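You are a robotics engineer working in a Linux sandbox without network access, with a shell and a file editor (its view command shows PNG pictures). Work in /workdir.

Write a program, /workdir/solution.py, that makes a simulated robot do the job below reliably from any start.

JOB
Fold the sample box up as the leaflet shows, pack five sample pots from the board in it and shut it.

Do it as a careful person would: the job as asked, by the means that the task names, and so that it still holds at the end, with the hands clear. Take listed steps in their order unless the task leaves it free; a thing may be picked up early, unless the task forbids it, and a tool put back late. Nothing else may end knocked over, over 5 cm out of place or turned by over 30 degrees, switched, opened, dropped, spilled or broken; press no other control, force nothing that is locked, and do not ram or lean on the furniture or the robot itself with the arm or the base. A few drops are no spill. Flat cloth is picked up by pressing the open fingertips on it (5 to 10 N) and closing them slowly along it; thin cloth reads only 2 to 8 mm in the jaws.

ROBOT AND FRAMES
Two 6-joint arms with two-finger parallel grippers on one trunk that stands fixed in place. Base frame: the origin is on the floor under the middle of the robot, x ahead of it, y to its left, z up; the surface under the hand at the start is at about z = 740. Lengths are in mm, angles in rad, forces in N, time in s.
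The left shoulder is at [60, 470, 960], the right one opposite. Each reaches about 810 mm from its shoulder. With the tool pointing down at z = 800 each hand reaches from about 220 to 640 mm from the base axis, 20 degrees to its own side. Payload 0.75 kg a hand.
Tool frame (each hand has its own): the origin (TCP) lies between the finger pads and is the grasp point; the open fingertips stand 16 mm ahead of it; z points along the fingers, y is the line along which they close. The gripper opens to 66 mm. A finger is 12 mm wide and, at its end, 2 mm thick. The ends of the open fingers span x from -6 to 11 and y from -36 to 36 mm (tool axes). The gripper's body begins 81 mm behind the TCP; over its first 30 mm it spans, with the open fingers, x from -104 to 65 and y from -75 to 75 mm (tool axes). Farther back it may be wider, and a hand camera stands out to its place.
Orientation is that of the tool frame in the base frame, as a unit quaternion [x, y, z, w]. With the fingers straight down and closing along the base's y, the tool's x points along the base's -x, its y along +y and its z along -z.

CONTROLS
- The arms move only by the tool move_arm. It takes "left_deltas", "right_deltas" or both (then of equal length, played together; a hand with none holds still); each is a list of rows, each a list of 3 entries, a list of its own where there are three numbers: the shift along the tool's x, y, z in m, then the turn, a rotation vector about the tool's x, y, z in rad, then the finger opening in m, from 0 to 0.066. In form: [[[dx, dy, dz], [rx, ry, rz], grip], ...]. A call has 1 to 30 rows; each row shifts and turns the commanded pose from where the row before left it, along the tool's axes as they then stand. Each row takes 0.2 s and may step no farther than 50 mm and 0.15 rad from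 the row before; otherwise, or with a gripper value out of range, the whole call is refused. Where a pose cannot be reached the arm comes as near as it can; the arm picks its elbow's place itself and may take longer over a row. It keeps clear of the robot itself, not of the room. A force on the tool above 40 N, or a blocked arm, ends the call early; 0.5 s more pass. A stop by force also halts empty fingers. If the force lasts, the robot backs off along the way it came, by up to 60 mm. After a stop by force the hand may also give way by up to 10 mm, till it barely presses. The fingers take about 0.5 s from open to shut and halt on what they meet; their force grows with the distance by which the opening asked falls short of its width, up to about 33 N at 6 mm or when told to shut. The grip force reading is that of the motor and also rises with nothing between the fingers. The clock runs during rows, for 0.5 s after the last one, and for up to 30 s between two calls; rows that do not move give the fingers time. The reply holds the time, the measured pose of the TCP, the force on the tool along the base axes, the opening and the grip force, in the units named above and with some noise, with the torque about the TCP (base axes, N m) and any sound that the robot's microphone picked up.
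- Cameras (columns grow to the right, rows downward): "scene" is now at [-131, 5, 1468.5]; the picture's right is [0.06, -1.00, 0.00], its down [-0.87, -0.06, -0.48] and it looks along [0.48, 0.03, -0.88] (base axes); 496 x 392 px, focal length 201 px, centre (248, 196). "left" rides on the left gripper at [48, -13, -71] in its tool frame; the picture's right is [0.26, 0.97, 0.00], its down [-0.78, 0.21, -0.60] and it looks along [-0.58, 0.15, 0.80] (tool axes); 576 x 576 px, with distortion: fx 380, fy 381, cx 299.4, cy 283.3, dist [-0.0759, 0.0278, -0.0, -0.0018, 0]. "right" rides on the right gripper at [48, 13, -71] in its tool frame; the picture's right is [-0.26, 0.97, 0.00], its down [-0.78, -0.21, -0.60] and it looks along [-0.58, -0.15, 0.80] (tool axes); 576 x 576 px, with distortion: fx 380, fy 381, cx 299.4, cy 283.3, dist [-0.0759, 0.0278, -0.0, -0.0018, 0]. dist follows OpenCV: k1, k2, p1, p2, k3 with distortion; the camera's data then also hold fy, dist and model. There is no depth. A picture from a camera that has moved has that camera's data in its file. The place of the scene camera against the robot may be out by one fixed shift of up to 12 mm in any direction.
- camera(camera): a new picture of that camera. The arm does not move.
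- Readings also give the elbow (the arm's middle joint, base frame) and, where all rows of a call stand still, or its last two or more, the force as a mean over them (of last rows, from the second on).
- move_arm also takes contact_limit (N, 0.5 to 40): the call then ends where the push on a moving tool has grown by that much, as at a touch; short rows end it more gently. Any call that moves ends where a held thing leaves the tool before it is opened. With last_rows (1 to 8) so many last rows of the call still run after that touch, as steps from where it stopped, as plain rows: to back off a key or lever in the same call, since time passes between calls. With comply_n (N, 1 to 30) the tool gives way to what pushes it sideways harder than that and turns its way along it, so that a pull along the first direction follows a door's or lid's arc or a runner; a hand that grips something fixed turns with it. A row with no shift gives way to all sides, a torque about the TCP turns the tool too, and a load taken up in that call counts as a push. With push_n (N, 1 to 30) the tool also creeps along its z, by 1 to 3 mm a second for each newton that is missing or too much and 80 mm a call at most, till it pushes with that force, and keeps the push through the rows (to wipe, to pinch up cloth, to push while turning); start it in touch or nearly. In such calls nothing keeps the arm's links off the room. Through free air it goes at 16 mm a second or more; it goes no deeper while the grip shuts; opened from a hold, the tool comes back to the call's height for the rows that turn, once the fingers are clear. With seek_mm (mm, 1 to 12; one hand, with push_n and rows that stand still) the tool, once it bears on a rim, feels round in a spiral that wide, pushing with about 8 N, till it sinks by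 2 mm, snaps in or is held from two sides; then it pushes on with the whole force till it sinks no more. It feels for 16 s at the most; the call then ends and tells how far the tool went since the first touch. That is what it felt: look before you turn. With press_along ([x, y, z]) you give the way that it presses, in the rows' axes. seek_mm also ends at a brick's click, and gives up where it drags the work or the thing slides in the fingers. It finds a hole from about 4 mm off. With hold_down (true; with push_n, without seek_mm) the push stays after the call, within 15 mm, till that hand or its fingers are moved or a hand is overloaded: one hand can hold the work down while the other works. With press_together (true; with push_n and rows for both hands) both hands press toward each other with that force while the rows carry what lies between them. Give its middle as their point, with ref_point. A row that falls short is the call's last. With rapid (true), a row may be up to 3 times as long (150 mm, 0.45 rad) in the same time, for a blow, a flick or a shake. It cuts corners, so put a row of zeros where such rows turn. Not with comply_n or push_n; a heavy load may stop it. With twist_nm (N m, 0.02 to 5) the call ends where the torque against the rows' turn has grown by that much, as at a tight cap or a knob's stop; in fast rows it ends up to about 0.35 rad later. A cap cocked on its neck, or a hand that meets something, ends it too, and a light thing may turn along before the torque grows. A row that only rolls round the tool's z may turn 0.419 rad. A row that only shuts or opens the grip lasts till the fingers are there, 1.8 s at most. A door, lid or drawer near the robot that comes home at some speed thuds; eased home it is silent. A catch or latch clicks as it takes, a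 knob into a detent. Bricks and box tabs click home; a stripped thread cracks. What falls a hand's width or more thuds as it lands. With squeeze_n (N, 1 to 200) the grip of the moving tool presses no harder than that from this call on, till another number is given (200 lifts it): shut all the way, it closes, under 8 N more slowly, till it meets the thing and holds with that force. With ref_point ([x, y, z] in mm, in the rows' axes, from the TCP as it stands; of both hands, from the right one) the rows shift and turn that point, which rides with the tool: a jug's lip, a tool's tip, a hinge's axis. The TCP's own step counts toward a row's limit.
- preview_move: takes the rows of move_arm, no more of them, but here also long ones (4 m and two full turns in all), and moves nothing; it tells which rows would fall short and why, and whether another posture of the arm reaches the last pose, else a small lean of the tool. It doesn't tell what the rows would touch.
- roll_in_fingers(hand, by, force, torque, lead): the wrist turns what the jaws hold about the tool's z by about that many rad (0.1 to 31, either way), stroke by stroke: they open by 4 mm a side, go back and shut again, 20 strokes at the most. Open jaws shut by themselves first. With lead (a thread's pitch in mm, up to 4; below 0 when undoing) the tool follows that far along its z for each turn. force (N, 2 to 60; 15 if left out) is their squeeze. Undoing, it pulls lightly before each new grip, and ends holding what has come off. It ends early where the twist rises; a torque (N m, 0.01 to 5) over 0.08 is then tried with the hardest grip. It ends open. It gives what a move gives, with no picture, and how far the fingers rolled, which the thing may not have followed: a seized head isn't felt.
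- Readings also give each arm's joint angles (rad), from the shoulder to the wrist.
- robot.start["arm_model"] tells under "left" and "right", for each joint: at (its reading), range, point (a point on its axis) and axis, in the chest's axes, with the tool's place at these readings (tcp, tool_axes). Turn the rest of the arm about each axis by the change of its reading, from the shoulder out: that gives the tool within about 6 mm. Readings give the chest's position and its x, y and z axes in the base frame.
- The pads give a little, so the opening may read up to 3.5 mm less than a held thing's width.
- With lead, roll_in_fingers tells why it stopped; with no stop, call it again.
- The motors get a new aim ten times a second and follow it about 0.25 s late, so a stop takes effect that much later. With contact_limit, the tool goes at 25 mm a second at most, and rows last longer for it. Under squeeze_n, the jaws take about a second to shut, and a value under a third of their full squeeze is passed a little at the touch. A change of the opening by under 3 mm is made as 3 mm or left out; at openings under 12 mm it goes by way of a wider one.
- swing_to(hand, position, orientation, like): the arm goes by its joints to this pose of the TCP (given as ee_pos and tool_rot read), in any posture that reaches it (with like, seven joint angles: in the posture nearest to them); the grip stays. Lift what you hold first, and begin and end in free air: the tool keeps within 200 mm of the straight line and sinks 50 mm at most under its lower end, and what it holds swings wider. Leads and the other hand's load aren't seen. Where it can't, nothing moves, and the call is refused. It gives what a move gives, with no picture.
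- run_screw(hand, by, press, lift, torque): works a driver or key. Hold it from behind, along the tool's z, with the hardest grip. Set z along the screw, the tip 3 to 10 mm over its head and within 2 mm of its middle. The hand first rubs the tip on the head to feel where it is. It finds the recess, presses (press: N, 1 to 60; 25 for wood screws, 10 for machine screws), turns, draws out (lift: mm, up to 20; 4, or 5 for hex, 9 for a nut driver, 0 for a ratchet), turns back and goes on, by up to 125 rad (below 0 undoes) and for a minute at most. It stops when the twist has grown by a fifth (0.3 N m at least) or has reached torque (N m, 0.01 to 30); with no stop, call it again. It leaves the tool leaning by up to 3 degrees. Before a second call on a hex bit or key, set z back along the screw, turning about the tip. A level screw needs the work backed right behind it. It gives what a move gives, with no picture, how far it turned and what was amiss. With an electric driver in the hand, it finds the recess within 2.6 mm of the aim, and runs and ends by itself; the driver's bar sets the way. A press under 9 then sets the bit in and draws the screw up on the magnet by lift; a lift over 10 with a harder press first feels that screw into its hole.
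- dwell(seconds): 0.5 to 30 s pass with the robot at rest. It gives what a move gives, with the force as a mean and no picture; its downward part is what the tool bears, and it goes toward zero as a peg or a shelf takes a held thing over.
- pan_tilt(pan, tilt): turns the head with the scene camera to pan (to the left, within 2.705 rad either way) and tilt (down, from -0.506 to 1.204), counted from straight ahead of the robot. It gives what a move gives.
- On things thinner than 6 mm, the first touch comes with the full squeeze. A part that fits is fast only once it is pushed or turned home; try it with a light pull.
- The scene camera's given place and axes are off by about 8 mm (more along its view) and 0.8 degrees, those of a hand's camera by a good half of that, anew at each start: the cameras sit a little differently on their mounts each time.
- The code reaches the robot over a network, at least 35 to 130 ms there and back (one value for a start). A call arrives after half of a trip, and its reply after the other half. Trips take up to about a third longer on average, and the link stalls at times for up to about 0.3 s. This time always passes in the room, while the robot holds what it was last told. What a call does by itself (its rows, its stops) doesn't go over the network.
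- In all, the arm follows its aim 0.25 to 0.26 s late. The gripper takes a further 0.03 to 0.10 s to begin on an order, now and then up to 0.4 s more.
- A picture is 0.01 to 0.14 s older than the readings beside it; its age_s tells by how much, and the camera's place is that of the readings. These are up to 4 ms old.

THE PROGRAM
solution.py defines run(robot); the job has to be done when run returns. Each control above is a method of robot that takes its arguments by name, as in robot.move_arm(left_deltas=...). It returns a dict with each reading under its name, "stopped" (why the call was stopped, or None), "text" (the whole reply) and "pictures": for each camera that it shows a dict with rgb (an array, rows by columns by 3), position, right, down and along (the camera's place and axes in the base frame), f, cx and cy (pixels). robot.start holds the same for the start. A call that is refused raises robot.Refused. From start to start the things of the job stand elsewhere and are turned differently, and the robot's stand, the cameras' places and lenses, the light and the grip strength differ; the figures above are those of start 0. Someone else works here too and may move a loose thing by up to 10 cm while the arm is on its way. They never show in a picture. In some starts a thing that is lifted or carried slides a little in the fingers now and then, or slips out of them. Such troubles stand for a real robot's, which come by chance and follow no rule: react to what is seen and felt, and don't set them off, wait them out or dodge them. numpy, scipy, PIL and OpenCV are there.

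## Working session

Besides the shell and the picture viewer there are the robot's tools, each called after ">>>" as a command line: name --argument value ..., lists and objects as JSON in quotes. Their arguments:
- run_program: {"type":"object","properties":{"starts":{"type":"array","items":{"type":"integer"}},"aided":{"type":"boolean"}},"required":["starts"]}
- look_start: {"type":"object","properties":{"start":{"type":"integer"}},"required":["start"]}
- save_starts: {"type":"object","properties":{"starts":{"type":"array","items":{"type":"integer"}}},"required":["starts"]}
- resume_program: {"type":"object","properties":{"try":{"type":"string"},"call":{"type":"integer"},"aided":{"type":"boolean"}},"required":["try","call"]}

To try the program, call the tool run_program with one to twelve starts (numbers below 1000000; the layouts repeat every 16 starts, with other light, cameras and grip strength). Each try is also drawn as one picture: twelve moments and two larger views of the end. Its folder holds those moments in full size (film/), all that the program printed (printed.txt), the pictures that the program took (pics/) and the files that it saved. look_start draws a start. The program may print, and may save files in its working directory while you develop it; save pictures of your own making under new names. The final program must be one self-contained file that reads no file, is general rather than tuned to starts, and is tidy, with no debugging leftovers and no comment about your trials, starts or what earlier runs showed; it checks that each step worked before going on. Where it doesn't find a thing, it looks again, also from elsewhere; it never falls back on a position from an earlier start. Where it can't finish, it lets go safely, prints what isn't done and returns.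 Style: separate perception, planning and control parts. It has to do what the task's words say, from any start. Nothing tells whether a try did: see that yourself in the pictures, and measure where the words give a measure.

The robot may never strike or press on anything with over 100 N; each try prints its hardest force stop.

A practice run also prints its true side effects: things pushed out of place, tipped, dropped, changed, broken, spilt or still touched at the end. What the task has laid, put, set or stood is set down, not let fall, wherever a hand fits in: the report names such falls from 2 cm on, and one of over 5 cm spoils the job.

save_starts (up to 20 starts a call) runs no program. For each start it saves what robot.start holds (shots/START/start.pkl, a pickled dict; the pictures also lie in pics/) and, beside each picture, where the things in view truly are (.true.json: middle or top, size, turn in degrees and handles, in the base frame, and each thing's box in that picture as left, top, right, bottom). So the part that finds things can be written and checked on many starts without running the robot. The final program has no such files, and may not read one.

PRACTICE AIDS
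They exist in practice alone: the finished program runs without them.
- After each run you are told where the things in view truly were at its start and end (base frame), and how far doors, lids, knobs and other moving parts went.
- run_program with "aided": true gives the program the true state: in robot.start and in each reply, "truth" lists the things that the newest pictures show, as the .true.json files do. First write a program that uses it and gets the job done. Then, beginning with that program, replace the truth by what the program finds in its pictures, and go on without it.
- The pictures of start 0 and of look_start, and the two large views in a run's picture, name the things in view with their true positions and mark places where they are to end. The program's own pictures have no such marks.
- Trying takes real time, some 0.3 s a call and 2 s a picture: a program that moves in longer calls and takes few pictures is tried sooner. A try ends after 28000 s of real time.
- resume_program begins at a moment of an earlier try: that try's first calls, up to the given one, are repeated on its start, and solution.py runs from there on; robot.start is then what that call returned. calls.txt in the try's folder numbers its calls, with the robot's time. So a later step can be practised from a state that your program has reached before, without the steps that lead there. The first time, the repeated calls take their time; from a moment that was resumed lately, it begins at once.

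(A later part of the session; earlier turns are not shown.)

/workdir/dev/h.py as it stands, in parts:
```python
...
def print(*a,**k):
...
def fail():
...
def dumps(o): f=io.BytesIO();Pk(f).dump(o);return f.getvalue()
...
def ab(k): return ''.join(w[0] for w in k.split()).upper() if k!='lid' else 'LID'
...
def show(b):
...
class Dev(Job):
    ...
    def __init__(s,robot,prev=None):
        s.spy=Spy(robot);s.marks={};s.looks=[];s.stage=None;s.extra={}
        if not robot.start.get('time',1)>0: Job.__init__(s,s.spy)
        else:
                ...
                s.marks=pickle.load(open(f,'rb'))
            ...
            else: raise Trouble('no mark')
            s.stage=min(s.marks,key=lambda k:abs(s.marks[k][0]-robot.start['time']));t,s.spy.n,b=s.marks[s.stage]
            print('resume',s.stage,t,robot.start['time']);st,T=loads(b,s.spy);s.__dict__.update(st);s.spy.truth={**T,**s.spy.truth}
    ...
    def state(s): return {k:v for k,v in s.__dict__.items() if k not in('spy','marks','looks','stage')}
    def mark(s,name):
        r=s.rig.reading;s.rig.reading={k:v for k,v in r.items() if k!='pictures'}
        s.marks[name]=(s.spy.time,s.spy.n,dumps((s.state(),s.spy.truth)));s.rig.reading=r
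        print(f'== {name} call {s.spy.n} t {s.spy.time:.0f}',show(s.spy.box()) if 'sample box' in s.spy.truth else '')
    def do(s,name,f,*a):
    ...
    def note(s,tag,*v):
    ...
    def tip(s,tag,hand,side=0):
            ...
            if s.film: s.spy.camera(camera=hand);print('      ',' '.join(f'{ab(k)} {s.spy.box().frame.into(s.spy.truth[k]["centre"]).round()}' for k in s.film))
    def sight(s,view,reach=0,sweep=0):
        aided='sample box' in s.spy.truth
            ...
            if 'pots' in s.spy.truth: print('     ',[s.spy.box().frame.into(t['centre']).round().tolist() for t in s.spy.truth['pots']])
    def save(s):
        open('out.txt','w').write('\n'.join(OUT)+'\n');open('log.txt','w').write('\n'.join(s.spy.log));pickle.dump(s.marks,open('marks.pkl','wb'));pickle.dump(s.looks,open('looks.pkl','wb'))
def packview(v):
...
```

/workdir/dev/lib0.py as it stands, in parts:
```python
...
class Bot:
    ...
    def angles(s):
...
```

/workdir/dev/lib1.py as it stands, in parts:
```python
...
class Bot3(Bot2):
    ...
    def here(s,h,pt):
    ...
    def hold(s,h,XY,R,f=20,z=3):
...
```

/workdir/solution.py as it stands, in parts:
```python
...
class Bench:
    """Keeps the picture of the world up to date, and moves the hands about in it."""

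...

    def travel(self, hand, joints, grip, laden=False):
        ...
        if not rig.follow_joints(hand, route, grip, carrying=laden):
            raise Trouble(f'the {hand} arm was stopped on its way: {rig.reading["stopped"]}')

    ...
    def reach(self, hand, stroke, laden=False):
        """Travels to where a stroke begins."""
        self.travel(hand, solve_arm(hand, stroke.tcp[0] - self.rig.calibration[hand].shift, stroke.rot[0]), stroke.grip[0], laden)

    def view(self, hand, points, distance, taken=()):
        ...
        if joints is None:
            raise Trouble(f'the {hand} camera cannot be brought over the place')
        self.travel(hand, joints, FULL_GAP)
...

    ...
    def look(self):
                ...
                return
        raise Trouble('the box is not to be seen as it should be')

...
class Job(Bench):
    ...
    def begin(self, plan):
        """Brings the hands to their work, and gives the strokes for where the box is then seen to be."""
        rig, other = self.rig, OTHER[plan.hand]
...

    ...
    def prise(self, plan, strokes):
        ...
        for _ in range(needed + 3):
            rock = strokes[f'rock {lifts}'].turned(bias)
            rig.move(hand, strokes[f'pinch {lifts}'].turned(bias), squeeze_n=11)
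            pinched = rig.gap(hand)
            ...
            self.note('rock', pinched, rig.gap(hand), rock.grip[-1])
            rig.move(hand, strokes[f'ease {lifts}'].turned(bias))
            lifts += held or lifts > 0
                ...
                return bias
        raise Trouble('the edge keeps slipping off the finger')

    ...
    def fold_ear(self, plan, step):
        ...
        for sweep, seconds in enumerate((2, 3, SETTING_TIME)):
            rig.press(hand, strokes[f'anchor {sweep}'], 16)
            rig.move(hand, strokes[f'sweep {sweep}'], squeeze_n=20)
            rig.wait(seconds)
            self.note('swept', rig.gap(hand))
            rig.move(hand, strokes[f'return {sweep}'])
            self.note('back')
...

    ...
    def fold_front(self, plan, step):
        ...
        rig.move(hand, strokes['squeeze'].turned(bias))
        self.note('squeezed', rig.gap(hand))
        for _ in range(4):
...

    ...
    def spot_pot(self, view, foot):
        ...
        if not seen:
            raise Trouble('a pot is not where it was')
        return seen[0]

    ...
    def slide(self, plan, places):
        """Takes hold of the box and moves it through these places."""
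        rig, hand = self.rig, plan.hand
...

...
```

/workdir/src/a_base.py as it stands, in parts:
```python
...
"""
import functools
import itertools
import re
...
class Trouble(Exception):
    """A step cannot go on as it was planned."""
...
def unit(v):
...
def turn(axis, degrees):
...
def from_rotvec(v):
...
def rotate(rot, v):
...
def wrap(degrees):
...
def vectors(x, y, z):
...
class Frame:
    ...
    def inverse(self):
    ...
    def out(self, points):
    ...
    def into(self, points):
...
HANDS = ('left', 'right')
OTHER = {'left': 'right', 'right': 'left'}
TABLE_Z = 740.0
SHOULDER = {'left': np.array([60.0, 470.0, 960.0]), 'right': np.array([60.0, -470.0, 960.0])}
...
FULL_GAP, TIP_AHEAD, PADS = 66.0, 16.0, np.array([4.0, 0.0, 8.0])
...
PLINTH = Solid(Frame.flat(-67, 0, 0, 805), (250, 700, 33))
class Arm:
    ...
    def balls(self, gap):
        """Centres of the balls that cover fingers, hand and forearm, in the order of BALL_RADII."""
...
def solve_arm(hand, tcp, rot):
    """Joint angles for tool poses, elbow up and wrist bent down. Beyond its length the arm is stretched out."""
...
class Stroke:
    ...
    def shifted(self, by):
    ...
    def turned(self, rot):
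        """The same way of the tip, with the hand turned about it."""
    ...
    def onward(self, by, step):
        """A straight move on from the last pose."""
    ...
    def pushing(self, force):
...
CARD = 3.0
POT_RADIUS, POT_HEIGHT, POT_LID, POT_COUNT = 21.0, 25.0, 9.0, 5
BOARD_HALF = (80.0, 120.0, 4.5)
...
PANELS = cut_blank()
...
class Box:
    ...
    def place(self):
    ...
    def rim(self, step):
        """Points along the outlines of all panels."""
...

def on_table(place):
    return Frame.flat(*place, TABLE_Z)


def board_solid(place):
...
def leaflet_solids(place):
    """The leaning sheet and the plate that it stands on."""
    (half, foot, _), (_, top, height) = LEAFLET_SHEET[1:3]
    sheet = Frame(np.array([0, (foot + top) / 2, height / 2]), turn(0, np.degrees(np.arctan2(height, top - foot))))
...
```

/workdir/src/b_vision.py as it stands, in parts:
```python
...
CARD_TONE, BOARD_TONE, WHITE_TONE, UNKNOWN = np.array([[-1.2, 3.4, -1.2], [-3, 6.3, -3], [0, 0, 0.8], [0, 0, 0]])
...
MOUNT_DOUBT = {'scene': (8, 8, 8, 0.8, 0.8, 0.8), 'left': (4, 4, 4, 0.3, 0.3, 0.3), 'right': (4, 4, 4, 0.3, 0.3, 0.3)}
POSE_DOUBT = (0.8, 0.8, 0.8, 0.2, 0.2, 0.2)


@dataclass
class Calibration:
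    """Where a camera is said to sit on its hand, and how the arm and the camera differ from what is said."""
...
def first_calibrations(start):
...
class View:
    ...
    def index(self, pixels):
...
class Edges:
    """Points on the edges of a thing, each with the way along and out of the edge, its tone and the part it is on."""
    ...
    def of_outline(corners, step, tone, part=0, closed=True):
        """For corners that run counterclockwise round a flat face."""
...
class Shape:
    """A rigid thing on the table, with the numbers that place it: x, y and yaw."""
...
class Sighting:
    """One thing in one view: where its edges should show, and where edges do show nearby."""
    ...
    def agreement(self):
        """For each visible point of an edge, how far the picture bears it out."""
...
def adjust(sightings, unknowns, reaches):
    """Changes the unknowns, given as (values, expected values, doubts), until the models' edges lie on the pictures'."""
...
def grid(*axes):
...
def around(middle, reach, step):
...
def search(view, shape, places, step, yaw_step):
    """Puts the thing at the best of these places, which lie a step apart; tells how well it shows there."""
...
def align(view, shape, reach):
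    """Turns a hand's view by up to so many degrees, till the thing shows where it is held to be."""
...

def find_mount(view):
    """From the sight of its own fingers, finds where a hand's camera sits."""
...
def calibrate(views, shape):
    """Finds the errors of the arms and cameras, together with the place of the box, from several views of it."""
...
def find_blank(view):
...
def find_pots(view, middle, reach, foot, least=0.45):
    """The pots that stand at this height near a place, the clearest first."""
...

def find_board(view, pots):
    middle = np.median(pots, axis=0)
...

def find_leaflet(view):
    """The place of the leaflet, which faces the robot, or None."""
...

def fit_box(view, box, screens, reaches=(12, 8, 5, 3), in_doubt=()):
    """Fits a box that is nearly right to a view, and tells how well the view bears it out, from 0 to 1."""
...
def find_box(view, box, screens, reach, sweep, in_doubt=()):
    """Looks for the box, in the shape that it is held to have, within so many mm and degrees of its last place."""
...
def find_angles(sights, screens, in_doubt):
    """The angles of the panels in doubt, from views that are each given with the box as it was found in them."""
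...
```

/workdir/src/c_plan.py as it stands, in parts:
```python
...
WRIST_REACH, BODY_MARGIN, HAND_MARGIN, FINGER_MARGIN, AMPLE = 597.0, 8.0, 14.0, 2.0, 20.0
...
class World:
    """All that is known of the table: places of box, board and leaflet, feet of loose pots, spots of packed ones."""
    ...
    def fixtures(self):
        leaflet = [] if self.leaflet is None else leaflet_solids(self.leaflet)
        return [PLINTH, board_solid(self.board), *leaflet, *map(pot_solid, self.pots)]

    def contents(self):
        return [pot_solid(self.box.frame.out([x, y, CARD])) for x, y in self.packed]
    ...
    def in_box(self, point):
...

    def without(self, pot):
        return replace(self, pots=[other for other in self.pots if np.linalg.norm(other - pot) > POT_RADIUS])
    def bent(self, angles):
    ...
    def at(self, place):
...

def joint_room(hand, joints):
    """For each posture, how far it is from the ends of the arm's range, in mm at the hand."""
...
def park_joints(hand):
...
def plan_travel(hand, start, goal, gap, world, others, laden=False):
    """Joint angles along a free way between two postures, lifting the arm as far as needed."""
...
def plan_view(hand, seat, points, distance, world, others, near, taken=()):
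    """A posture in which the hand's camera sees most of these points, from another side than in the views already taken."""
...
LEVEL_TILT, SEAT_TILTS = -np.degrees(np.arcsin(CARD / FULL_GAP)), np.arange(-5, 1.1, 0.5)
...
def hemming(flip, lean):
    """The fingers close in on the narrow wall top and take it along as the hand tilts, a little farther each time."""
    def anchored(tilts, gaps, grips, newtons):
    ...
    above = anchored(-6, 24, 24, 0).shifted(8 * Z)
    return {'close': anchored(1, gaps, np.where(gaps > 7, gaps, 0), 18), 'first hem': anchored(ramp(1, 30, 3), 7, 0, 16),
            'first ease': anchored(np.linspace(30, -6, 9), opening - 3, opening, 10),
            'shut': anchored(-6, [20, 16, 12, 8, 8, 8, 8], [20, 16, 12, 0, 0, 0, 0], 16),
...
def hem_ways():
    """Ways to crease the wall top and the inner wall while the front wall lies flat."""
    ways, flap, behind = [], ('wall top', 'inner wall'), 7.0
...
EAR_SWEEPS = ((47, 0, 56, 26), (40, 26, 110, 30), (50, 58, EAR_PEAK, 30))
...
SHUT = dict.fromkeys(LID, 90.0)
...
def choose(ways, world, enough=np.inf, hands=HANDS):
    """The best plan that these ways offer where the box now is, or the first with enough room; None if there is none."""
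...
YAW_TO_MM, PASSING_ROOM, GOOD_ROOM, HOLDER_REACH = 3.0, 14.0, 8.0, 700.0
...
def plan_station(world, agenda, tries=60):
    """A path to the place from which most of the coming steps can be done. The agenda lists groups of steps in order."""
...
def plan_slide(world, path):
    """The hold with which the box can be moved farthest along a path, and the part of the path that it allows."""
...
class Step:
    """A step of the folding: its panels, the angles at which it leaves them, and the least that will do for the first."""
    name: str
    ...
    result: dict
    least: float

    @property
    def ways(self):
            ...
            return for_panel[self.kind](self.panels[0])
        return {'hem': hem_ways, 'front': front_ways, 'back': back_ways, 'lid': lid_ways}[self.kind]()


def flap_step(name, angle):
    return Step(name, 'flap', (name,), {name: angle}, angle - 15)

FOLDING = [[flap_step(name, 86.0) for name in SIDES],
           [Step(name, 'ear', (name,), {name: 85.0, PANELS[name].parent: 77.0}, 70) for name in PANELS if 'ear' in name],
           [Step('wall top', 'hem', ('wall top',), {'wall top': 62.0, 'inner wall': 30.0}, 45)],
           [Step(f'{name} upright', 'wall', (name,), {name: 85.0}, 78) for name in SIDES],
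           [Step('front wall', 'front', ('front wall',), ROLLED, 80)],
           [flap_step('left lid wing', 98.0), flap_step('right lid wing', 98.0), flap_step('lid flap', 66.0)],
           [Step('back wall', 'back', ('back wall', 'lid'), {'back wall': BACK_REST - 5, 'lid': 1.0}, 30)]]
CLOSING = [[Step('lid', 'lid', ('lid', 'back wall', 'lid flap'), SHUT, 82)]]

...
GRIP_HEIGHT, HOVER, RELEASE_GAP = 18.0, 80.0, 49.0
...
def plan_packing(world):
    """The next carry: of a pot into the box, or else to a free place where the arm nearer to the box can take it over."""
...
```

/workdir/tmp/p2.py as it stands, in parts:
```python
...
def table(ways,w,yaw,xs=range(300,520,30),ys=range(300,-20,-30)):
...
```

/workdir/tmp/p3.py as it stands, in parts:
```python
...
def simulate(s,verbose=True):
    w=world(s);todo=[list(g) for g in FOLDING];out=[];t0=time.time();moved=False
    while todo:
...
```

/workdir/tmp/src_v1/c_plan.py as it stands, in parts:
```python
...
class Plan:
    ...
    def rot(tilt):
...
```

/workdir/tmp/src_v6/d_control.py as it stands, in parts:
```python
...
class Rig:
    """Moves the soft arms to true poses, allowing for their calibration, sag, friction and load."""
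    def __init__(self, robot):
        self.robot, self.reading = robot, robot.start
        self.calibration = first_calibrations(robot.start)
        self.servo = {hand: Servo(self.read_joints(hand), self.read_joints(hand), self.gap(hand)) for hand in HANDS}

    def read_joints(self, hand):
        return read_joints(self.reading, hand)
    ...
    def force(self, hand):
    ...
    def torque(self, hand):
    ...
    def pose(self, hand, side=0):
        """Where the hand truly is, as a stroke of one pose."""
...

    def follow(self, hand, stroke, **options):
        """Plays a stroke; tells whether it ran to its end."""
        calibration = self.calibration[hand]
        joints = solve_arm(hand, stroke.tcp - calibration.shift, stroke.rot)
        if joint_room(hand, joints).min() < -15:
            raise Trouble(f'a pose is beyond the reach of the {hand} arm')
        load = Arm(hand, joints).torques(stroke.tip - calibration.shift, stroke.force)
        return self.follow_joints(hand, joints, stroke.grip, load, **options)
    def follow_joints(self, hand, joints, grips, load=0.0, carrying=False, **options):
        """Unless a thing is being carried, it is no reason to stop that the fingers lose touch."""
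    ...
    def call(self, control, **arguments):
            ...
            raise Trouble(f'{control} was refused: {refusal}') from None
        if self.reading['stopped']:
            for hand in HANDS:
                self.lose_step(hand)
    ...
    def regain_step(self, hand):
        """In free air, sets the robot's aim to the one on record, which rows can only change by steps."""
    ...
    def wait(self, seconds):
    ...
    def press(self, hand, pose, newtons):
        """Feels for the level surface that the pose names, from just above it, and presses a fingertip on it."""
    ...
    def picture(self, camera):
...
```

```bash
cd /workdir; cat > src/e_job.py <<'E'


# ======================================================================================================================
# The job: looking after the world
# ======================================================================================================================

WELL_SEEN, SEEN, MOVED = 0.6, 0.45, 15.0


class Astray(Trouble):
    """A thing is not where it was; nothing has been touched."""


class Bench:
    """Keeps the picture of the world up to date, and moves the hands about in it."""

    def __init__(self, robot):
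        self.rig, self.world = Rig(robot), None

    def travel(self, hand, joints, grip, laden=False):
        rig = self.rig
        rig.regain_step(hand)
        route = plan_travel(hand, rig.joints(hand), joints, max(grip, rig.gap(hand)), self.world, rig.balls(OTHER[hand]), laden)
        if not rig.follow_joints(hand, route, grip, carrying=laden):
            raise Trouble(f'the {hand} arm was stopped on its way: {rig.reading["stopped"]}')

    def park(self, hand):
        if np.abs(self.rig.joints(hand) - park_joints(hand))[:3].max() > 0.1:
            self.travel(hand, park_joints(hand), self.rig.servo[hand].grip)

    def reach(self, hand, stroke, laden=False):
        """Travels to where a stroke begins."""
        joints = solve_arm(hand, stroke.tcp[0] - self.rig.calibration[hand].shift, stroke.rot[0])
        self.travel(hand, joints, stroke.grip[0], laden)

    def withdraw(self, hand):
        """Wherever a hand is at work, it opens a little and draws back along its fingers."""
        rig = self.rig
        now, gap = rig.pose(hand), rig.gap(hand)
        if now.tip[0, 2] < TABLE_Z + 180 and now.rot[0, 2, 2] < 0:
            gaps = np.minimum(gap + np.array([3, 6, 10, 14, 18]), FULL_GAP)
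            opened = replace(now[[0] * 5], gap=gaps, grip=gaps).shifted(vectors(0, 0, [0, 1, 2, 3, 4]))
            away = opened + opened.onward(80 * unit(Z - now.rot[0, :, 2]), 12)
            rig.follow(hand, away[:max(1, np.argmin(np.r_[rig.within_reach(hand, away), False]))])

    def view(self, hand, points, distance, taken=()):
        rig = self.rig
        joints = plan_view(hand, rig.calibration[hand].seat, points, distance, self.world, rig.balls(OTHER[hand]),
                           rig.joints(hand), taken)
        if joints is None:
            raise Trouble(f'the {hand} camera cannot be brought over the place')
        self.travel(hand, joints, FULL_GAP)
        return rig.picture(hand)

    def survey(self):
        """Finds all things, and calibrates arms and cameras on the flat blank, which must lie still meanwhile."""
        rig = self.rig
        for hand in HANDS:
            rig.regain_step(hand)
            rig.follow_joints(hand, park_joints(hand)[None], FULL_GAP)
        for pan in (None, None, 0.25, -0.2, 0.0):
            if pan is not None:
                rig.call('pan_tilt', pan=pan, tilt=1.05)
            rig.forget_calibration()
            scene = rig.picture('scene')
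            blank = find_blank(scene)
            self.world = blank and find_world(scene, blank.box)
            if self.world and self.calibrate_on(blank, scene):
                scene = rig.picture('scene')
                box, share = fit_box(scene, blank.box, ())
                self.note('survey', share, apart(box, blank.box))
                self.world = find_world(scene, blank.box)
                if self.world and share > SEEN and apart(box, blank.box) < 5:
                    return
        raise Trouble('the blank and the board are not to be found')

    def calibrate_on(self, blank, scene):
        views = [scene]
        for hand in HANDS:
            taken = []
            for distance in (330, 260, 260, 300):
                view = self.view(hand, blank.box.rim(50), distance, taken)
                if not taken:
                    find_mount(view)
                taken.append(view)
                if match_view(view, blank, self.world.fixtures()) > WELL_SEEN:
                    views.append(view)
                    calibrate(views, blank)
            self.park(hand)
            self.note('views', len(views))
            if sum(view.camera == hand for view in views) < 3:
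                return False
        return True

    def sight(self, view, reach=0, sweep=0, in_doubt=()):
        screens = self.world.screens()
        if reach:
            return find_box(view, self.world.box, screens, reach, sweep, in_doubt)
        return fit_box(view, self.world.box, screens)

    def look(self, in_doubt=()):
        """Finds the box anew, and the angles of the panels in doubt; gives the last view of it."""
        hand = min(HANDS, key=lambda hand: np.linalg.norm(SHOULDER[hand] - self.world.box.frame.origin))
        taken, sights = [], []
        self.park(OTHER[hand])
        while len(sights) < (3 if in_doubt else 1):
            missed = len(taken) - len(sights)
            if missed > 3:
                raise Trouble('the box is not to be seen as it should be')
            if missed % 2 and not sights:
                self.park(hand)
                box, share = self.sight(self.rig.picture('scene'), 130 * (missed + 1) / 2, 60 * missed, in_doubt)
                self.world = self.world.at(box.place) if share > SEEN else self.world
            taken.append(self.view(hand, self.world.box.rim(50), 350, taken))
            box, share = self.sight(taken[-1], 54, 24, in_doubt)
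            if share > WELL_SEEN - 0.04 * missed:
                sights.append((taken[-1], box))
                self.world = replace(self.world, box=box)
        self.world = self.world.bent(find_angles(sights, self.world.screens(), in_doubt))
        return sights[-1][0]

    def take_stock(self, false_pots=()):
        """Finds the pots anew: in the box, then in the scene, then with the hands' cameras from all over the table."""
        def add(view, middle, reach):
            for x, y, _ in find_pots(view, middle, reach, CARD * 2, 0.5):
                known = [*self.world.pots, *false_pots]
                if (len(self.world.pots) + len(self.world.packed) < POT_COUNT and self.world.may_stand(x, y)
                        and all(np.hypot(x - other[0], y - other[1]) > POT_RADIUS for other in known)):
                    self.world.pots.append(self.world.foot(x, y))

        view, frame = self.look(), self.world.box.frame
        packed = [frame.into(foot)[:2] for foot in find_pots(view, frame.origin[:2], (100, 100), CARD) if self.world.in_box(foot)]
        self.world = replace(self.world, pots=[], packed=packed)
        for hand in HANDS:
            self.park(hand)
        scene = self.rig.picture('scene')
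        self.world.board = refind_board(scene, self.world.board)
        add(scene, *SEARCHED)
        for x, y in [self.world.board[:2], frame.origin[:2], *grid((330, 560), (-200, 50, 300, 520))]:
            if len(self.world.pots) + len(self.world.packed) >= POT_COUNT:
                break
            hand = 'left' if y > 0 else 'right'
            self.park(OTHER[hand])
            add(self.view(hand, vectors(*(grid((-90, 90), (-90, 90)) + (x, y)).T, TABLE_Z), 350), (x, y), (190, 190))
        self.note('stock', len(self.world.pots), len(self.world.packed))


# ======================================================================================================================
# The job: the steps
# ======================================================================================================================

SETTING_TIME, ONE_CARD, HEMMED, JAMMED, POT_HELD = 6.0, (1.0, 5.0), 4.2, 22.0, (32.0, 46.0)


class Hands(Bench):
    """Does single steps as they were planned, and feels whether they work."""

    def placed(self, plan):
        frame = self.world.box.frame @ plan.way.frame
        return {name: stroke.placed(frame) for name, stroke in plan.way.strokes.items()}

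    def confirm(self, hand):
        """From where the hand is, sees that the box is still there, and just where."""
        view = self.rig.picture(hand)
        box, share = self.sight(view)
        if share < WELL_SEEN:
            box, share = max((box, share), self.sight(view, 40, 16), key=lambda found: found[1])
        if share < SEEN or apart(box, self.world.box) > 2 * MOVED:
            raise Astray('the box is not where it was')
        self.world = replace(self.world, box=box)

    def begin(self, plan):
        """Brings the hands to their work, and gives the strokes for where the box is then seen to be."""
        rig, other = self.rig, OTHER[plan.hand]
        self.park(other)
        self.reach(plan.hand, self.placed(plan)['descend'])
        if plan.hold:
            self.reach(other, plan.hold.shifted(70 * Z))
        self.confirm(plan.hand)
        if plan.hold:
            rig.move(other, plan.hold.shifted(70 * Z).onward(-58 * Z, 20))
            rig.press(other, plan.hold, 20)
        return self.placed(plan)

    def let_go(self, plan):
        if plan.hold:
            self.rig.move(OTHER[plan.hand], plan.hold + plan.hold.onward(70 * Z, 15))
            self.park(OTHER[plan.hand])

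    def expect(self, hand, least, most, complaint):
        self.note(complaint[:14], self.rig.gap(hand))
        if not least <= self.rig.gap(hand) <= most:
            raise Trouble(complaint)

    def level(self, plan, strokes):
        """Seats both fingertips beside a flap; gives the strokes, turned by as much as the hand was out of level."""
        rig, hand, seat = self.rig, plan.hand, strokes['seat']
        axis = (self.world.box.frame @ plan.way.frame).rot[:, 1]
        rig.move(hand, strokes['descend'])
        rig.press(hand, seat[0], 14)
        for row in range(1, len(seat)):
            rig.move(hand, seat[row])
            if rig.torque(hand) @ axis < 0:
                break
        self.note('seat', SEAT_TILTS[row])
        bias = from_rotvec(np.radians(SEAT_TILTS[row] - 0.6 - LEVEL_TILT) * axis)
        return {name: stroke.turned(bias) for name, stroke in strokes.items()}

    def prise(self, plan, strokes, angle):
        """Lifts a flap off the table, from the angle that it has."""
        rig, hand, needed = self.rig, plan.hand, len(plan.way.lifts)
        lifts = int(np.searchsorted([*plan.way.lifts[1:], plan.way.lifts[-1] + 14], angle + 3))
        for _ in range(needed + 3):
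            if lifts == needed:
                return
            pinch, rock = strokes[f'pinch {lifts}'], strokes[f'rock {lifts}']
            rig.move(hand, pinch, squeeze_n=11)
            if lifts > 2 and rig.gap(hand) < pinch.grip[-1] + 4:
                return
            pinched = rig.gap(hand)
            rig.move(hand, rock)
            rig.wait(1.5)
            held = rig.gap(hand) > rock.grip[-1] + 2.5
            self.note('rock', pinched, rig.gap(hand), rock.grip[-1])
            rig.move(hand, strokes[f'ease {lifts}'])
            lifts += held or lifts > 0
        if lifts < needed:
            raise Trouble('the edge keeps slipping off the finger')

    def fold_flap(self, plan, step):
        rig, hand = self.rig, plan.hand
        strokes = self.level(plan, self.begin(plan))
        self.prise(plan, strokes, self.world.box.angles[step.panels[0]])
        rig.move(hand, strokes['fork'])
        rig.move(hand, strokes['shut'], squeeze_n=25)
        self.expect(hand, *ONE_CARD, 'the flap is not between the fingers')
        rig.move(hand, strokes['fold'])
        rig.wait(SETTING_TIME)
        self.expect(hand, *ONE_CARD, 'the flap has left the fingers')
        rig.move(hand, strokes['return'])
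        if 'crease' in strokes:
            rig.move(hand, strokes['part'])
            rig.press(hand, strokes['anchor'], 18)
            rig.move(hand, strokes['crease'], squeeze_n=25)
            rig.wait(SETTING_TIME)
            self.note('peak')
        rig.move(hand, strokes['leave'])

    def fold_hem(self, plan, step):
        rig, hand = self.rig, plan.hand
        strokes = self.level(plan, self.begin(plan))
        self.prise(plan, strokes, self.world.box.angles['wall top'])
        rig.move(hand, strokes['close'], squeeze_n=13)
        self.expect(hand, ONE_CARD[0], JAMMED, 'the fingers do not close in on the wall top')
        rig.move(hand, strokes['first hem'], squeeze_n=20)
        rig.wait(2)
        rig.move(hand, strokes['first ease'])
        for turns in range(1, 5):
            rig.move(hand, strokes['shut'], squeeze_n=30)
            rig.move(hand, strokes['hem'])
            rig.wait(3)
            gap = rig.gap(hand)
            self.note('hem', gap)
            rig.move(hand, strokes['ease'])
            if turns > 1 and gap < HEMMED:
                break
        rig.move(hand, strokes['leave'])
        if gap < ONE_CARD[0]:
            raise Trouble('the wall top has left the fingers')

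    def fold_ear(self, plan, step):
        rig, hand = self.rig, plan.hand
        strokes = self.begin(plan)
        first = int(np.searchsorted([end - 25 for _, _, end, _ in EAR_SWEEPS[:-1]], self.world.box.angles[step.panels[0]]))
        for sweep in range(first, len(EAR_SWEEPS)):
            if sweep == first:
                rig.move(hand, strokes[f'anchor {sweep}'][[0] * 3].shifted(vectors(0, 0, [75, 45, 15])))
            rig.press(hand, strokes[f'anchor {sweep}'], 16)
            rig.move(hand, strokes[f'sweep {sweep}'], squeeze_n=20)
            rig.wait(SETTING_TIME / (len(EAR_SWEEPS) - sweep))
            self.expect(hand, ONE_CARD[0], JAMMED, 'the ear has not come along')
            rig.move(hand, strokes[f'return {sweep}'])

    def fold_wall(self, plan, step):
        rig, hand = self.rig, plan.hand
        strokes = self.begin(plan)
        rig.move(hand, strokes['descend'] + strokes['hold'], squeeze_n=25)
        self.expect(hand, *ONE_CARD, 'the wall is not between the fingers')
        rig.move(hand, strokes['leave'])

    def fold_front(self, plan, step):
        rig, hand = self.rig, plan.hand
        strokes = self.level(plan, self.begin(plan))
        self.prise(plan, strokes, self.world.box.angles['front wall'])
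        rig.move(hand, strokes['stand'])
        rig.wait(SETTING_TIME)
        self.note('stood')
        rig.move(hand, strokes['rear'])
        clicks = rig.clicks
        rig.move(hand, strokes['roll'], squeeze_n=200)
        self.note('rolled')
        rig.move(hand, strokes['squeeze'])
        self.note('squeezed', rig.gap(hand))
        for shears in range(1, 7):
            rig.move(hand, strokes['shear'])
            self.note('sheared', rig.gap(hand))
            rig.move(hand, strokes['regrip'])
            if shears > 2 and rig.clicks > clicks + 1:
                break
        rig.move(hand, strokes['leave'])
        self.let_go(plan)
        if rig.clicks == clicks:
            raise Trouble('the tabs have not clicked')

    def fold_back(self, plan, step):
        rig, hand = self.rig, plan.hand
        strokes = self.begin(plan)
        rig.move(hand, strokes['descend'] + strokes['hold'], squeeze_n=12)
        self.expect(hand, *ONE_CARD, 'the wing is not between the fingers')
        rig.move(hand, strokes['rise'])
        rig.wait(SETTING_TIME)
        self.expect(hand, *ONE_CARD, 'the wing has left the fingers')
        rig.move(hand, strokes['sink'] + strokes['leave'])
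        self.let_go(plan)

    def fold_lid(self, plan, step):
        rig, back, front = self.rig, plan.hand, plan.partner.hand
        tucking = self.begin(plan.partner)
        self.reach(back, self.placed(plan)['descend'])
        self.confirm(back)
        sweeping = self.placed(plan)
        rig.move(front, tucking['descend'])
        rig.move(back, sweeping['descend'] + sweeping['sweep'])
        self.note('swept')
        for name in ('take', 'push', 'tuck', 'slip', 'press'):
            rig.move(front, tucking[name])
            self.note(name, rig.force(front) @ self.world.box.frame.rot)
        rig.wait(SETTING_TIME)
        rig.move(front, tucking['leave'])
        rig.move(back, sweeping['leave'])
        rig.wait(SETTING_TIME)

    def slide(self, plan, places):
        """Takes hold of the box and moves it through these places."""
        rig, hand = self.rig, plan.hand
        strokes = self.begin(plan)
        home = self.world.box.frame.inverse()
        rig.move(hand, strokes['descend'])
        if plan.way.touching:
            rig.move(hand, strokes['hold'], squeeze_n=25)
            self.expect(hand, *ONE_CARD, 'the wall is not between the fingers')
            held = strokes['hold'][-1].shifted(2 * Z)
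        else:
            rig.press(hand, strokes['hold'], 12)
            held = strokes['hold']
        path = [held.placed(on_table(place) @ home) for place in places[1:]]
        path = sum(path[1:], path[0])
        if not plan.way.touching:
            path = path.pushing(6 * unit(np.diff(path.tip, axis=0, prepend=held.tip)) - 12 * Z)
        self.world = self.world.at(places[len(places) // 2])
        rig.move(hand, path)
        self.world = self.world.at(places[-1])
        rig.move(hand, self.placed(plan)['leave'])

    def spot_pot(self, hand, foot):
        """Where the pot truly stands that is expected at this foot, or None."""
        seen = find_pots(self.rig.picture(hand), foot[:2], (24, 24), foot[2] - TABLE_Z)
        return seen[0] if seen else None

    def pick(self, plan):
        rig, hand = self.rig, plan.hand
        self.park(OTHER[hand])
        self.reach(hand, plan.pick.shifted(plan.start + HOVER * Z))
        foot = self.spot_pot(hand, plan.start)
        if foot is None:
            raise Astray('a pot is not where it was')
        self.note('pot', foot - plan.start)
        self.world = self.world.without(plan.start)
        pick = plan.pick.shifted(foot)
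        rig.move(hand, pick.shifted(HOVER * Z).onward(-HOVER * Z, 20))
        rig.move(hand, replace(pick, grip=np.zeros(1))[[0] * 5], squeeze_n=15)
        self.expect(hand, *POT_HELD, 'the pot is not between the fingers')
        return foot

    def set_down(self, hand, pose):
        """Lowers the held pot from above, till the hand has this pose, and lets go of it."""
        held = replace(pose, grip=np.zeros(1))
        self.rig.move(hand, held.shifted(HOVER * Z).onward((8 - HOVER) * Z, 18) + held.shifted(8 * Z).onward(-10 * Z, 3.5), carrying=True)
        self.rig.move(hand, pose[[0] * 3] + pose.onward(HOVER * Z, 20))

    def carry(self, plan):
        """A pot that cannot be taken to its goal is put back."""
        rig, hand, box = self.rig, plan.hand, self.world.box
        home, goal = plan.pick.shifted(self.pick(plan)), plan.goal
        try:
            rig.move(hand, replace(home, grip=np.zeros(1)).onward(HOVER * Z, 16), carrying=True)
            self.reach(hand, replace(plan.place, grip=np.zeros(1)).shifted(goal + HOVER * Z), laden=True)
            if self.world.in_box(goal):
                self.confirm(hand)
                goal = self.world.box.frame.out(box.frame.into(goal))
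            self.expect(hand, *POT_HELD, 'the pot has slipped')
        except Trouble:
            rig.wait(1)
            if rig.gap(hand) > POT_HELD[0]:
                self.reach(hand, replace(home, grip=np.zeros(1)).shifted(HOVER * Z), laden=True)
                self.set_down(hand, home)
            raise
        self.set_down(hand, plan.place.shifted(goal))
        foot = self.spot_pot(hand, goal)
        if foot is None:
            raise Trouble('the pot does not stand where it was put')
        self.note('stands', foot - goal)
        if self.world.in_box(foot):
            self.world.packed.append(self.world.box.frame.into(foot)[:2])
        else:
            self.world.pots.append(foot)


# ======================================================================================================================
# The job: order, checks and second tries
# ======================================================================================================================

MOST_TROUBLES = 25


class Job(Hands):
    def __init__(self, robot):
        super().__init__(robot)
        self.done, self.spent, self.troubles = set(), [], 0

    def work(self):
        self.survey()
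        self.fold(FOLDING, CLOSING)
        self.pack()
        self.fold(CLOSING)

    def left_undone(self):
        steps = [step.name for step in sum(FOLDING, [])] + ['pots'] + [step.name for step in sum(CLOSING, [])]
        return [name for name in steps if name not in self.done]

    def agenda(self, groups):
        return [group for group in ([step for step in group if step.name not in self.done] for group in groups) if group]

    def fold(self, groups, later=()):
        """Works through groups of steps; those of one group may come in any order."""
        while self.agenda(groups):
            plan = step = None
            try:
                plan, step = self.next_step(self.agenda([*groups, *later]))
                self.mark_before(plan, step)
                getattr(self, 'fold_' + step.kind)(plan, step)
                self.world = self.world.bent(step.result)
                self.look()
                if not step.holds(self.world.box):
                    raise Trouble(f'the {step.name} has not stayed')
            except Trouble as trouble:
                touched = step is not None and not isinstance(trouble, Astray)
                self.spent += [plan.way] * touched
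                self.recover(trouble, step.panels if touched else ())
                if not touched or not step.holds(self.world.box):
                    continue
            self.done.add(step.name)
            self.mark(step.name)

    def pack(self):
        """Packs the pots, where the lid is to be shut if the box can be taken there, and counts them."""
        false_pots, placed = [], False
        while 'pots' not in self.done:
            plan = None
            try:
                self.take_stock(false_pots)
                if len(self.world.packed) >= POT_COUNT:
                    self.done.add('pots')
                elif not placed:
                    placed = True
                    self.move_box(CLOSING)
                self.mark('before pots')
                while len(self.world.packed) < POT_COUNT:
                    plan = plan_packing(self.world)
                    if plan is None:
                        placed = False
                        raise Trouble('no pot is in sight and in reach')
                    self.carry(plan)
            except Trouble as trouble:
                if plan and str(trouble).startswith('a pot is not'):
                    false_pots = false_pots[-1:] + [plan.start]
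                self.recover(trouble)
        self.mark('pots')

    def recover(self, trouble, in_doubt=()):
        """Takes the hands away and finds the box anew; gives up when there has been too much trouble."""
        while True:
            self.note('TROUBLE', str(trouble))
            self.troubles += 1
            if self.troubles > MOST_TROUBLES:
                raise trouble
            try:
                for hand in HANDS:
                    self.withdraw(hand)
                self.look(in_doubt)
                self.note('found', *[self.world.box.angles[name] for name in in_doubt])
                return
            except Trouble as more:
                trouble = more

    def next_step(self, agenda):
        """A plan for one of the steps that are due, after moving the box if that makes room for it."""
        for least in (GOOD_ROOM, -np.inf):
            plans = [(choose([way for way in step.ways if way not in self.spent] or step.ways, self.world, AMPLE - 5)
                      or choose(step.ways, self.world), step) for step in agenda[0]]
            plans = [(plan, step) for plan, step in plans if plan and plan.merit >= least]
            if plans:
                return max(plans, key=lambda entry: entry[0].merit)
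            self.move_box(agenda)
        raise Trouble(f'the {agenda[0][0].name} cannot be reached')

    def move_box(self, agenda):
        path = plan_station(self.world, agenda)
        self.note('station', *([] if path is None else [path[-1]]))
        while path is not None and len(path) > 1:
            plan, part = plan_slide(self.world, path)
            if not plan:
                return
            self.slide(plan, part)
            self.look()
            if apart(self.world.box, self.world.box.at(part[-1])) > 3 * MOVED:
                raise Trouble('the box has not followed the hand')
            path = path[len(part) - 1:]

    def stand_clear(self):
        for move, hand in itertools.product((self.withdraw, self.park), HANDS) if self.world else ():
            with contextlib.suppress(Trouble):
                move(hand)


def run(robot):
    job = Job(robot)
    try:
        job.work()
    except Trouble as trouble:
        print(f'Giving up: {trouble}. Not done: {", ".join(job.left_undone())}.')
    finally:
        job.stand_clear()
E
python - <<'E'
import re
p='/workdir/src/a_base.py';s=open(p).read()
s=s.replace("import functools\n","import contextlib\nimport functools\n")
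s=s.replace('''def on_table(place):
''','''def apart(box, other):
    """How far the corners of two bases lie from each other, at the most."""
    corners = vectors(*PANELS['base'].outline.T, 0)
    return np.linalg.norm(box.frame.out(corners) - other.frame.out(corners), axis=1).max()


def on_table(place):
''')
# World moves to the models
p2='/workdir/src/c_plan.py';c=open(p2).read()
i=c.index('@dataclass\nclass World');j=c.index('def joint_room')
world=c[i:j];c=c[:i]+c[j:]
world=world.replace('''    def contents(self):''','''    def screens(self):
        """The things that may hide a part of the box."""
        return self.fixtures()[1:] + self.contents()

    def contents(self):''').replace('''    def without(self, pot):''','''    def may_stand(self, x, y):
        """Whether a pot outside the box can be here."""
        point = self.foot(x, y) + POT_HEIGHT * Z
        return not self.in_box(point) and all(solid.distance(point) > 0 for solid in [PLINTH, *leaflet_solids(self.leaflet)])

    def without(self, pot):''').replace('''        leaflet = [] if self.leaflet is None else leaflet_solids(self.leaflet)
        return [PLINTH, board_solid(self.board), *leaflet, *map(pot_solid, self.pots)]''','''        return [PLINTH, board_solid(self.board), *leaflet_solids(self.leaflet), *map(pot_solid, self.pots)]''')
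s=s.replace('''    (half, foot, _), (_, top, height) = LEAFLET''','''    if place is None:
        return []
    (half, foot, _), (_, top, height) = LEAFLET''')
s=s.rstrip('\n')+'\n\n\n'+world.rstrip('\n')+'\n'
open(p,'w').write(s)
c=c.replace('''        return {'hem': hem_ways, 'front': front_ways, 'back': back_ways, 'lid': lid_ways}[self.kind]()
''','''        return {'hem': hem_ways, 'front': front_ways, 'back': back_ways, 'lid': lid_ways}[self.kind]()

    def holds(self, box):
        return box.angles[self.panels[0]] >= self.least
''').replace("('lid', 'back wall', 'lid flap'), SHUT, 82)","('back wall', 'lid', 'lid flap'), SHUT, 80)")
c=c.replace('''        return box.angles[self.panels[0]] >= self.least
''','''        return all(box.angles[name] >= least for name, least in zip(self.panels, self.least))
''').replace("    least: float\n","    least: tuple\n").replace("the least that will do for the first.","the least that will do.")
c=c.replace("{name: angle}, angle - 15)","{name: angle}, (angle - 15,))").replace("77.0}, 70)","77.0}, (70,))").replace("30.0}, 45)","30.0}, (45,))").replace("85.0}, 78)","85.0}, (78,))").replace("ROLLED, 80)","ROLLED, (80,))").replace("1.0}, 30)","1.0}, (30,))").replace("SHUT, 80)","SHUT, (80, 80))")
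open(p2,'w').write(c)
p='/workdir/src/b_vision.py';s=open(p).read()
s=s.replace('''def find_mount(view):''','''def match_view(view, shape, screens):
    """Finds how far a hand is from where it reads, from a thing of known place; tells how well the thing then shows."""
    align(view, shape, 7)
    sighting = Sighting(view, shape, screens)
    adjust([sighting], [(view.nudge, 0, (25, 25, 25, 4, 4, 4))], (12, 8, 5, 3))
    return sighting.agreement().mean()


def find_mount(view):''')
i=s.index('def find_board');j=s.index('def find_leaflet')
s=s[:i]+'''def board_shape(place):
    corners = vectors(*(np.array([(-1, -1), (1, -1), (1, 1), (-1, 1)]) * BOARD_HALF[:2]).T, 2 * BOARD_HALF[2])
    return Shape(place, Edges.of_outline(corners, 5, BOARD_TONE))


def find_board(view, pots):
    middle = np.median(pots, axis=0)
    shape = board_shape([*middle[:2], 0])
    places = grid(around(middle[0], 60, 6), around(middle[1], 60, 6), np.arange(0, 180, 3.0))
    inside = np.abs(rotate(turn(2, -places[:, 2:]), np.array(pots) - vectors(places[:, :1], places[:, 1:2], 0)))
    carried = (inside[..., :2] < np.array(BOARD_HALF[:2]) - POT_RADIUS / 2).all(-1).sum(-1)
    search(view, shape, places[carried == carried.max()], 6, 3)
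    adjust([Sighting(view, shape, map(pot_solid, pots))], [(shape.values, shape.values, (4, 4, 2))], (2,))
    return shape.values


def refind_board(view, place):
    """The board stays where it was unless it shows clearly better somewhere near."""
    shape = board_shape(place)
    before = search(view, shape, np.array([place]), 6, 3)
    after = search(view, shape, grid(around(place[0], 114, 6), around(place[1], 114, 6), around(place[2], 30, 3)), 6, 3)
    return shape.values if after > before + 0.1 else place


'''+s[j:]
s=s.replace('''def fit_box(view''','''def find_world(view, box):
    """The things around the blank, or None if the pots on their board do not show."""
    pots = find_pots(view, *SEARCHED, 2 * BOARD_HALF[2], 0.5)[:POT_COUNT]
    return World(box, find_board(view, pots), find_leaflet(view), pots) if len(pots) > 2 else None


def fit_box(view''')
s=s.replace("POSE_DOUBT = (0.8, 0.8, 0.8, 0.2, 0.2, 0.2)\n","POSE_DOUBT = (0.8, 0.8, 0.8, 0.2, 0.2, 0.2)\nSEARCHED = (440, 0), (250, 560)\n")
open(p,'w').write(s)
p='/workdir/src/d_control.py';s=open(p).read()
s=s.replace("self.robot, self.reading = robot, robot.start\n","self.robot, self.reading, self.clicks = robot, robot.start, 0\n")
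s=s.replace('''    def read_joints(self, hand):''','''    def forget_calibration(self):
        self.calibration = first_calibrations(self.robot.start)

    def read_joints(self, hand):''')
s=s.replace('''        joints = solve_arm(hand, stroke.tcp - calibration.shift, stroke.rot)
        if joint_room(hand, joints).min() < -15:
            raise Trouble(f'a pose is beyond the reach of the {hand} arm')
''','''        if not self.within_reach(hand, stroke).all():
            raise Trouble(f'a pose is beyond the reach of the {hand} arm')
        joints = solve_arm(hand, stroke.tcp - calibration.shift, stroke.rot)
''').replace('''    def follow(self, hand, stroke, **options):''','''    def within_reach(self, hand, stroke):
        return joint_room(hand, solve_arm(hand, stroke.tcp - self.calibration[hand].shift, stroke.rot)) > -15

    def follow(self, hand, stroke, **options):''')
s=s.replace('''        if self.reading['stopped']:
            for hand''','''        self.clicks += str(self.reading.get('heard')).count('click')
        if self.reading['stopped']:
            for hand''')
open(p,'w').write(s)
p='/workdir/dev/h.py';s=open(p).read()
i=s.index('    def sight(s,view');j=s.index('    def save(s)')
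s=s[:i]+'''    def sight(s,view,reach=0,sweep=0,in_doubt=()):
        aided='sample box' in s.spy.truth
        s.looks.append(dumps(dict(n=s.spy.n,world=s.world,reach=reach,in_doubt=in_doubt,truth=s.spy.box() if aided else None,views=[packview(view)])))
        b,share=Job.sight(s,view,reach,sweep,in_doubt)
        if aided:
            t=s.spy.box();d=b.place-t.place;d[2]=wrap(d[2])
            print('   fit',s.spy.n,view.camera[0],reach,f'{share:.2f}',d,' '.join(f'{ab(k)}:{a-t.angles[k]:+.0f}' for k,a in b.angles.items() if abs(a-t.angles[k])>6))
        else: print('   fit',s.spy.n,view.camera[0],reach,f'{share:.2f}',b.place)
        return b,share
    def mark_before(s,plan,step):
        print('  plan',step.name,plan.hand,round(plan.merit),plan.way.cost);s.mark('before '+step.name)
    def carry(s,plan):
        print('  carry',plan.hand,plan.start.round(),plan.goal.round(),round(plan.merit),'lean',np.degrees(np.arccos(-plan.pick.rot[0,2,2])).round())
        Job.carry(s,plan);s.mark('pot')
    def work(s):
        if s.world is None: s.survey();s.mark('survey')
        s.fold(FOLDING,CLOSING)
        if 'pots' not in s.done: s.pack()
        s.fold(CLOSING)
'''+s[j:]
s=s.replace('''    def mark(s,name):
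''','''    def mark(s,name):
        while name in s.marks: name+="'"
''')
s=s.replace("s.stage=min(s.marks,key=lambda k:abs(s.marks[k][0]-robot.start['time']))","s.stage=min(list(s.marks)[::-1],key=lambda k:abs(s.marks[k][0]-robot.start['time']))")
open(p,'w').write(s)
E
cat > dev/full.py <<'E'
MOST_TROUBLES=6
def run(robot):
    j=Dev(robot);t=time.time()
    try: j.work();j.stand_clear()
    except Exception: fail()
    finally:
        builtins.print(len(j.done),'done',j.troubles,'troubles',j.left_undone()[:1],f'{time.time()-t:.0f}s');j.save()
E
./mk.sh dev/full.py; sed -i 's/todo=\[list(g) for g in FOLDING\]/todo=[list(g) for g in FOLDING+CLOSING]/' tmp/p3.py
```

```text
(no output)
```

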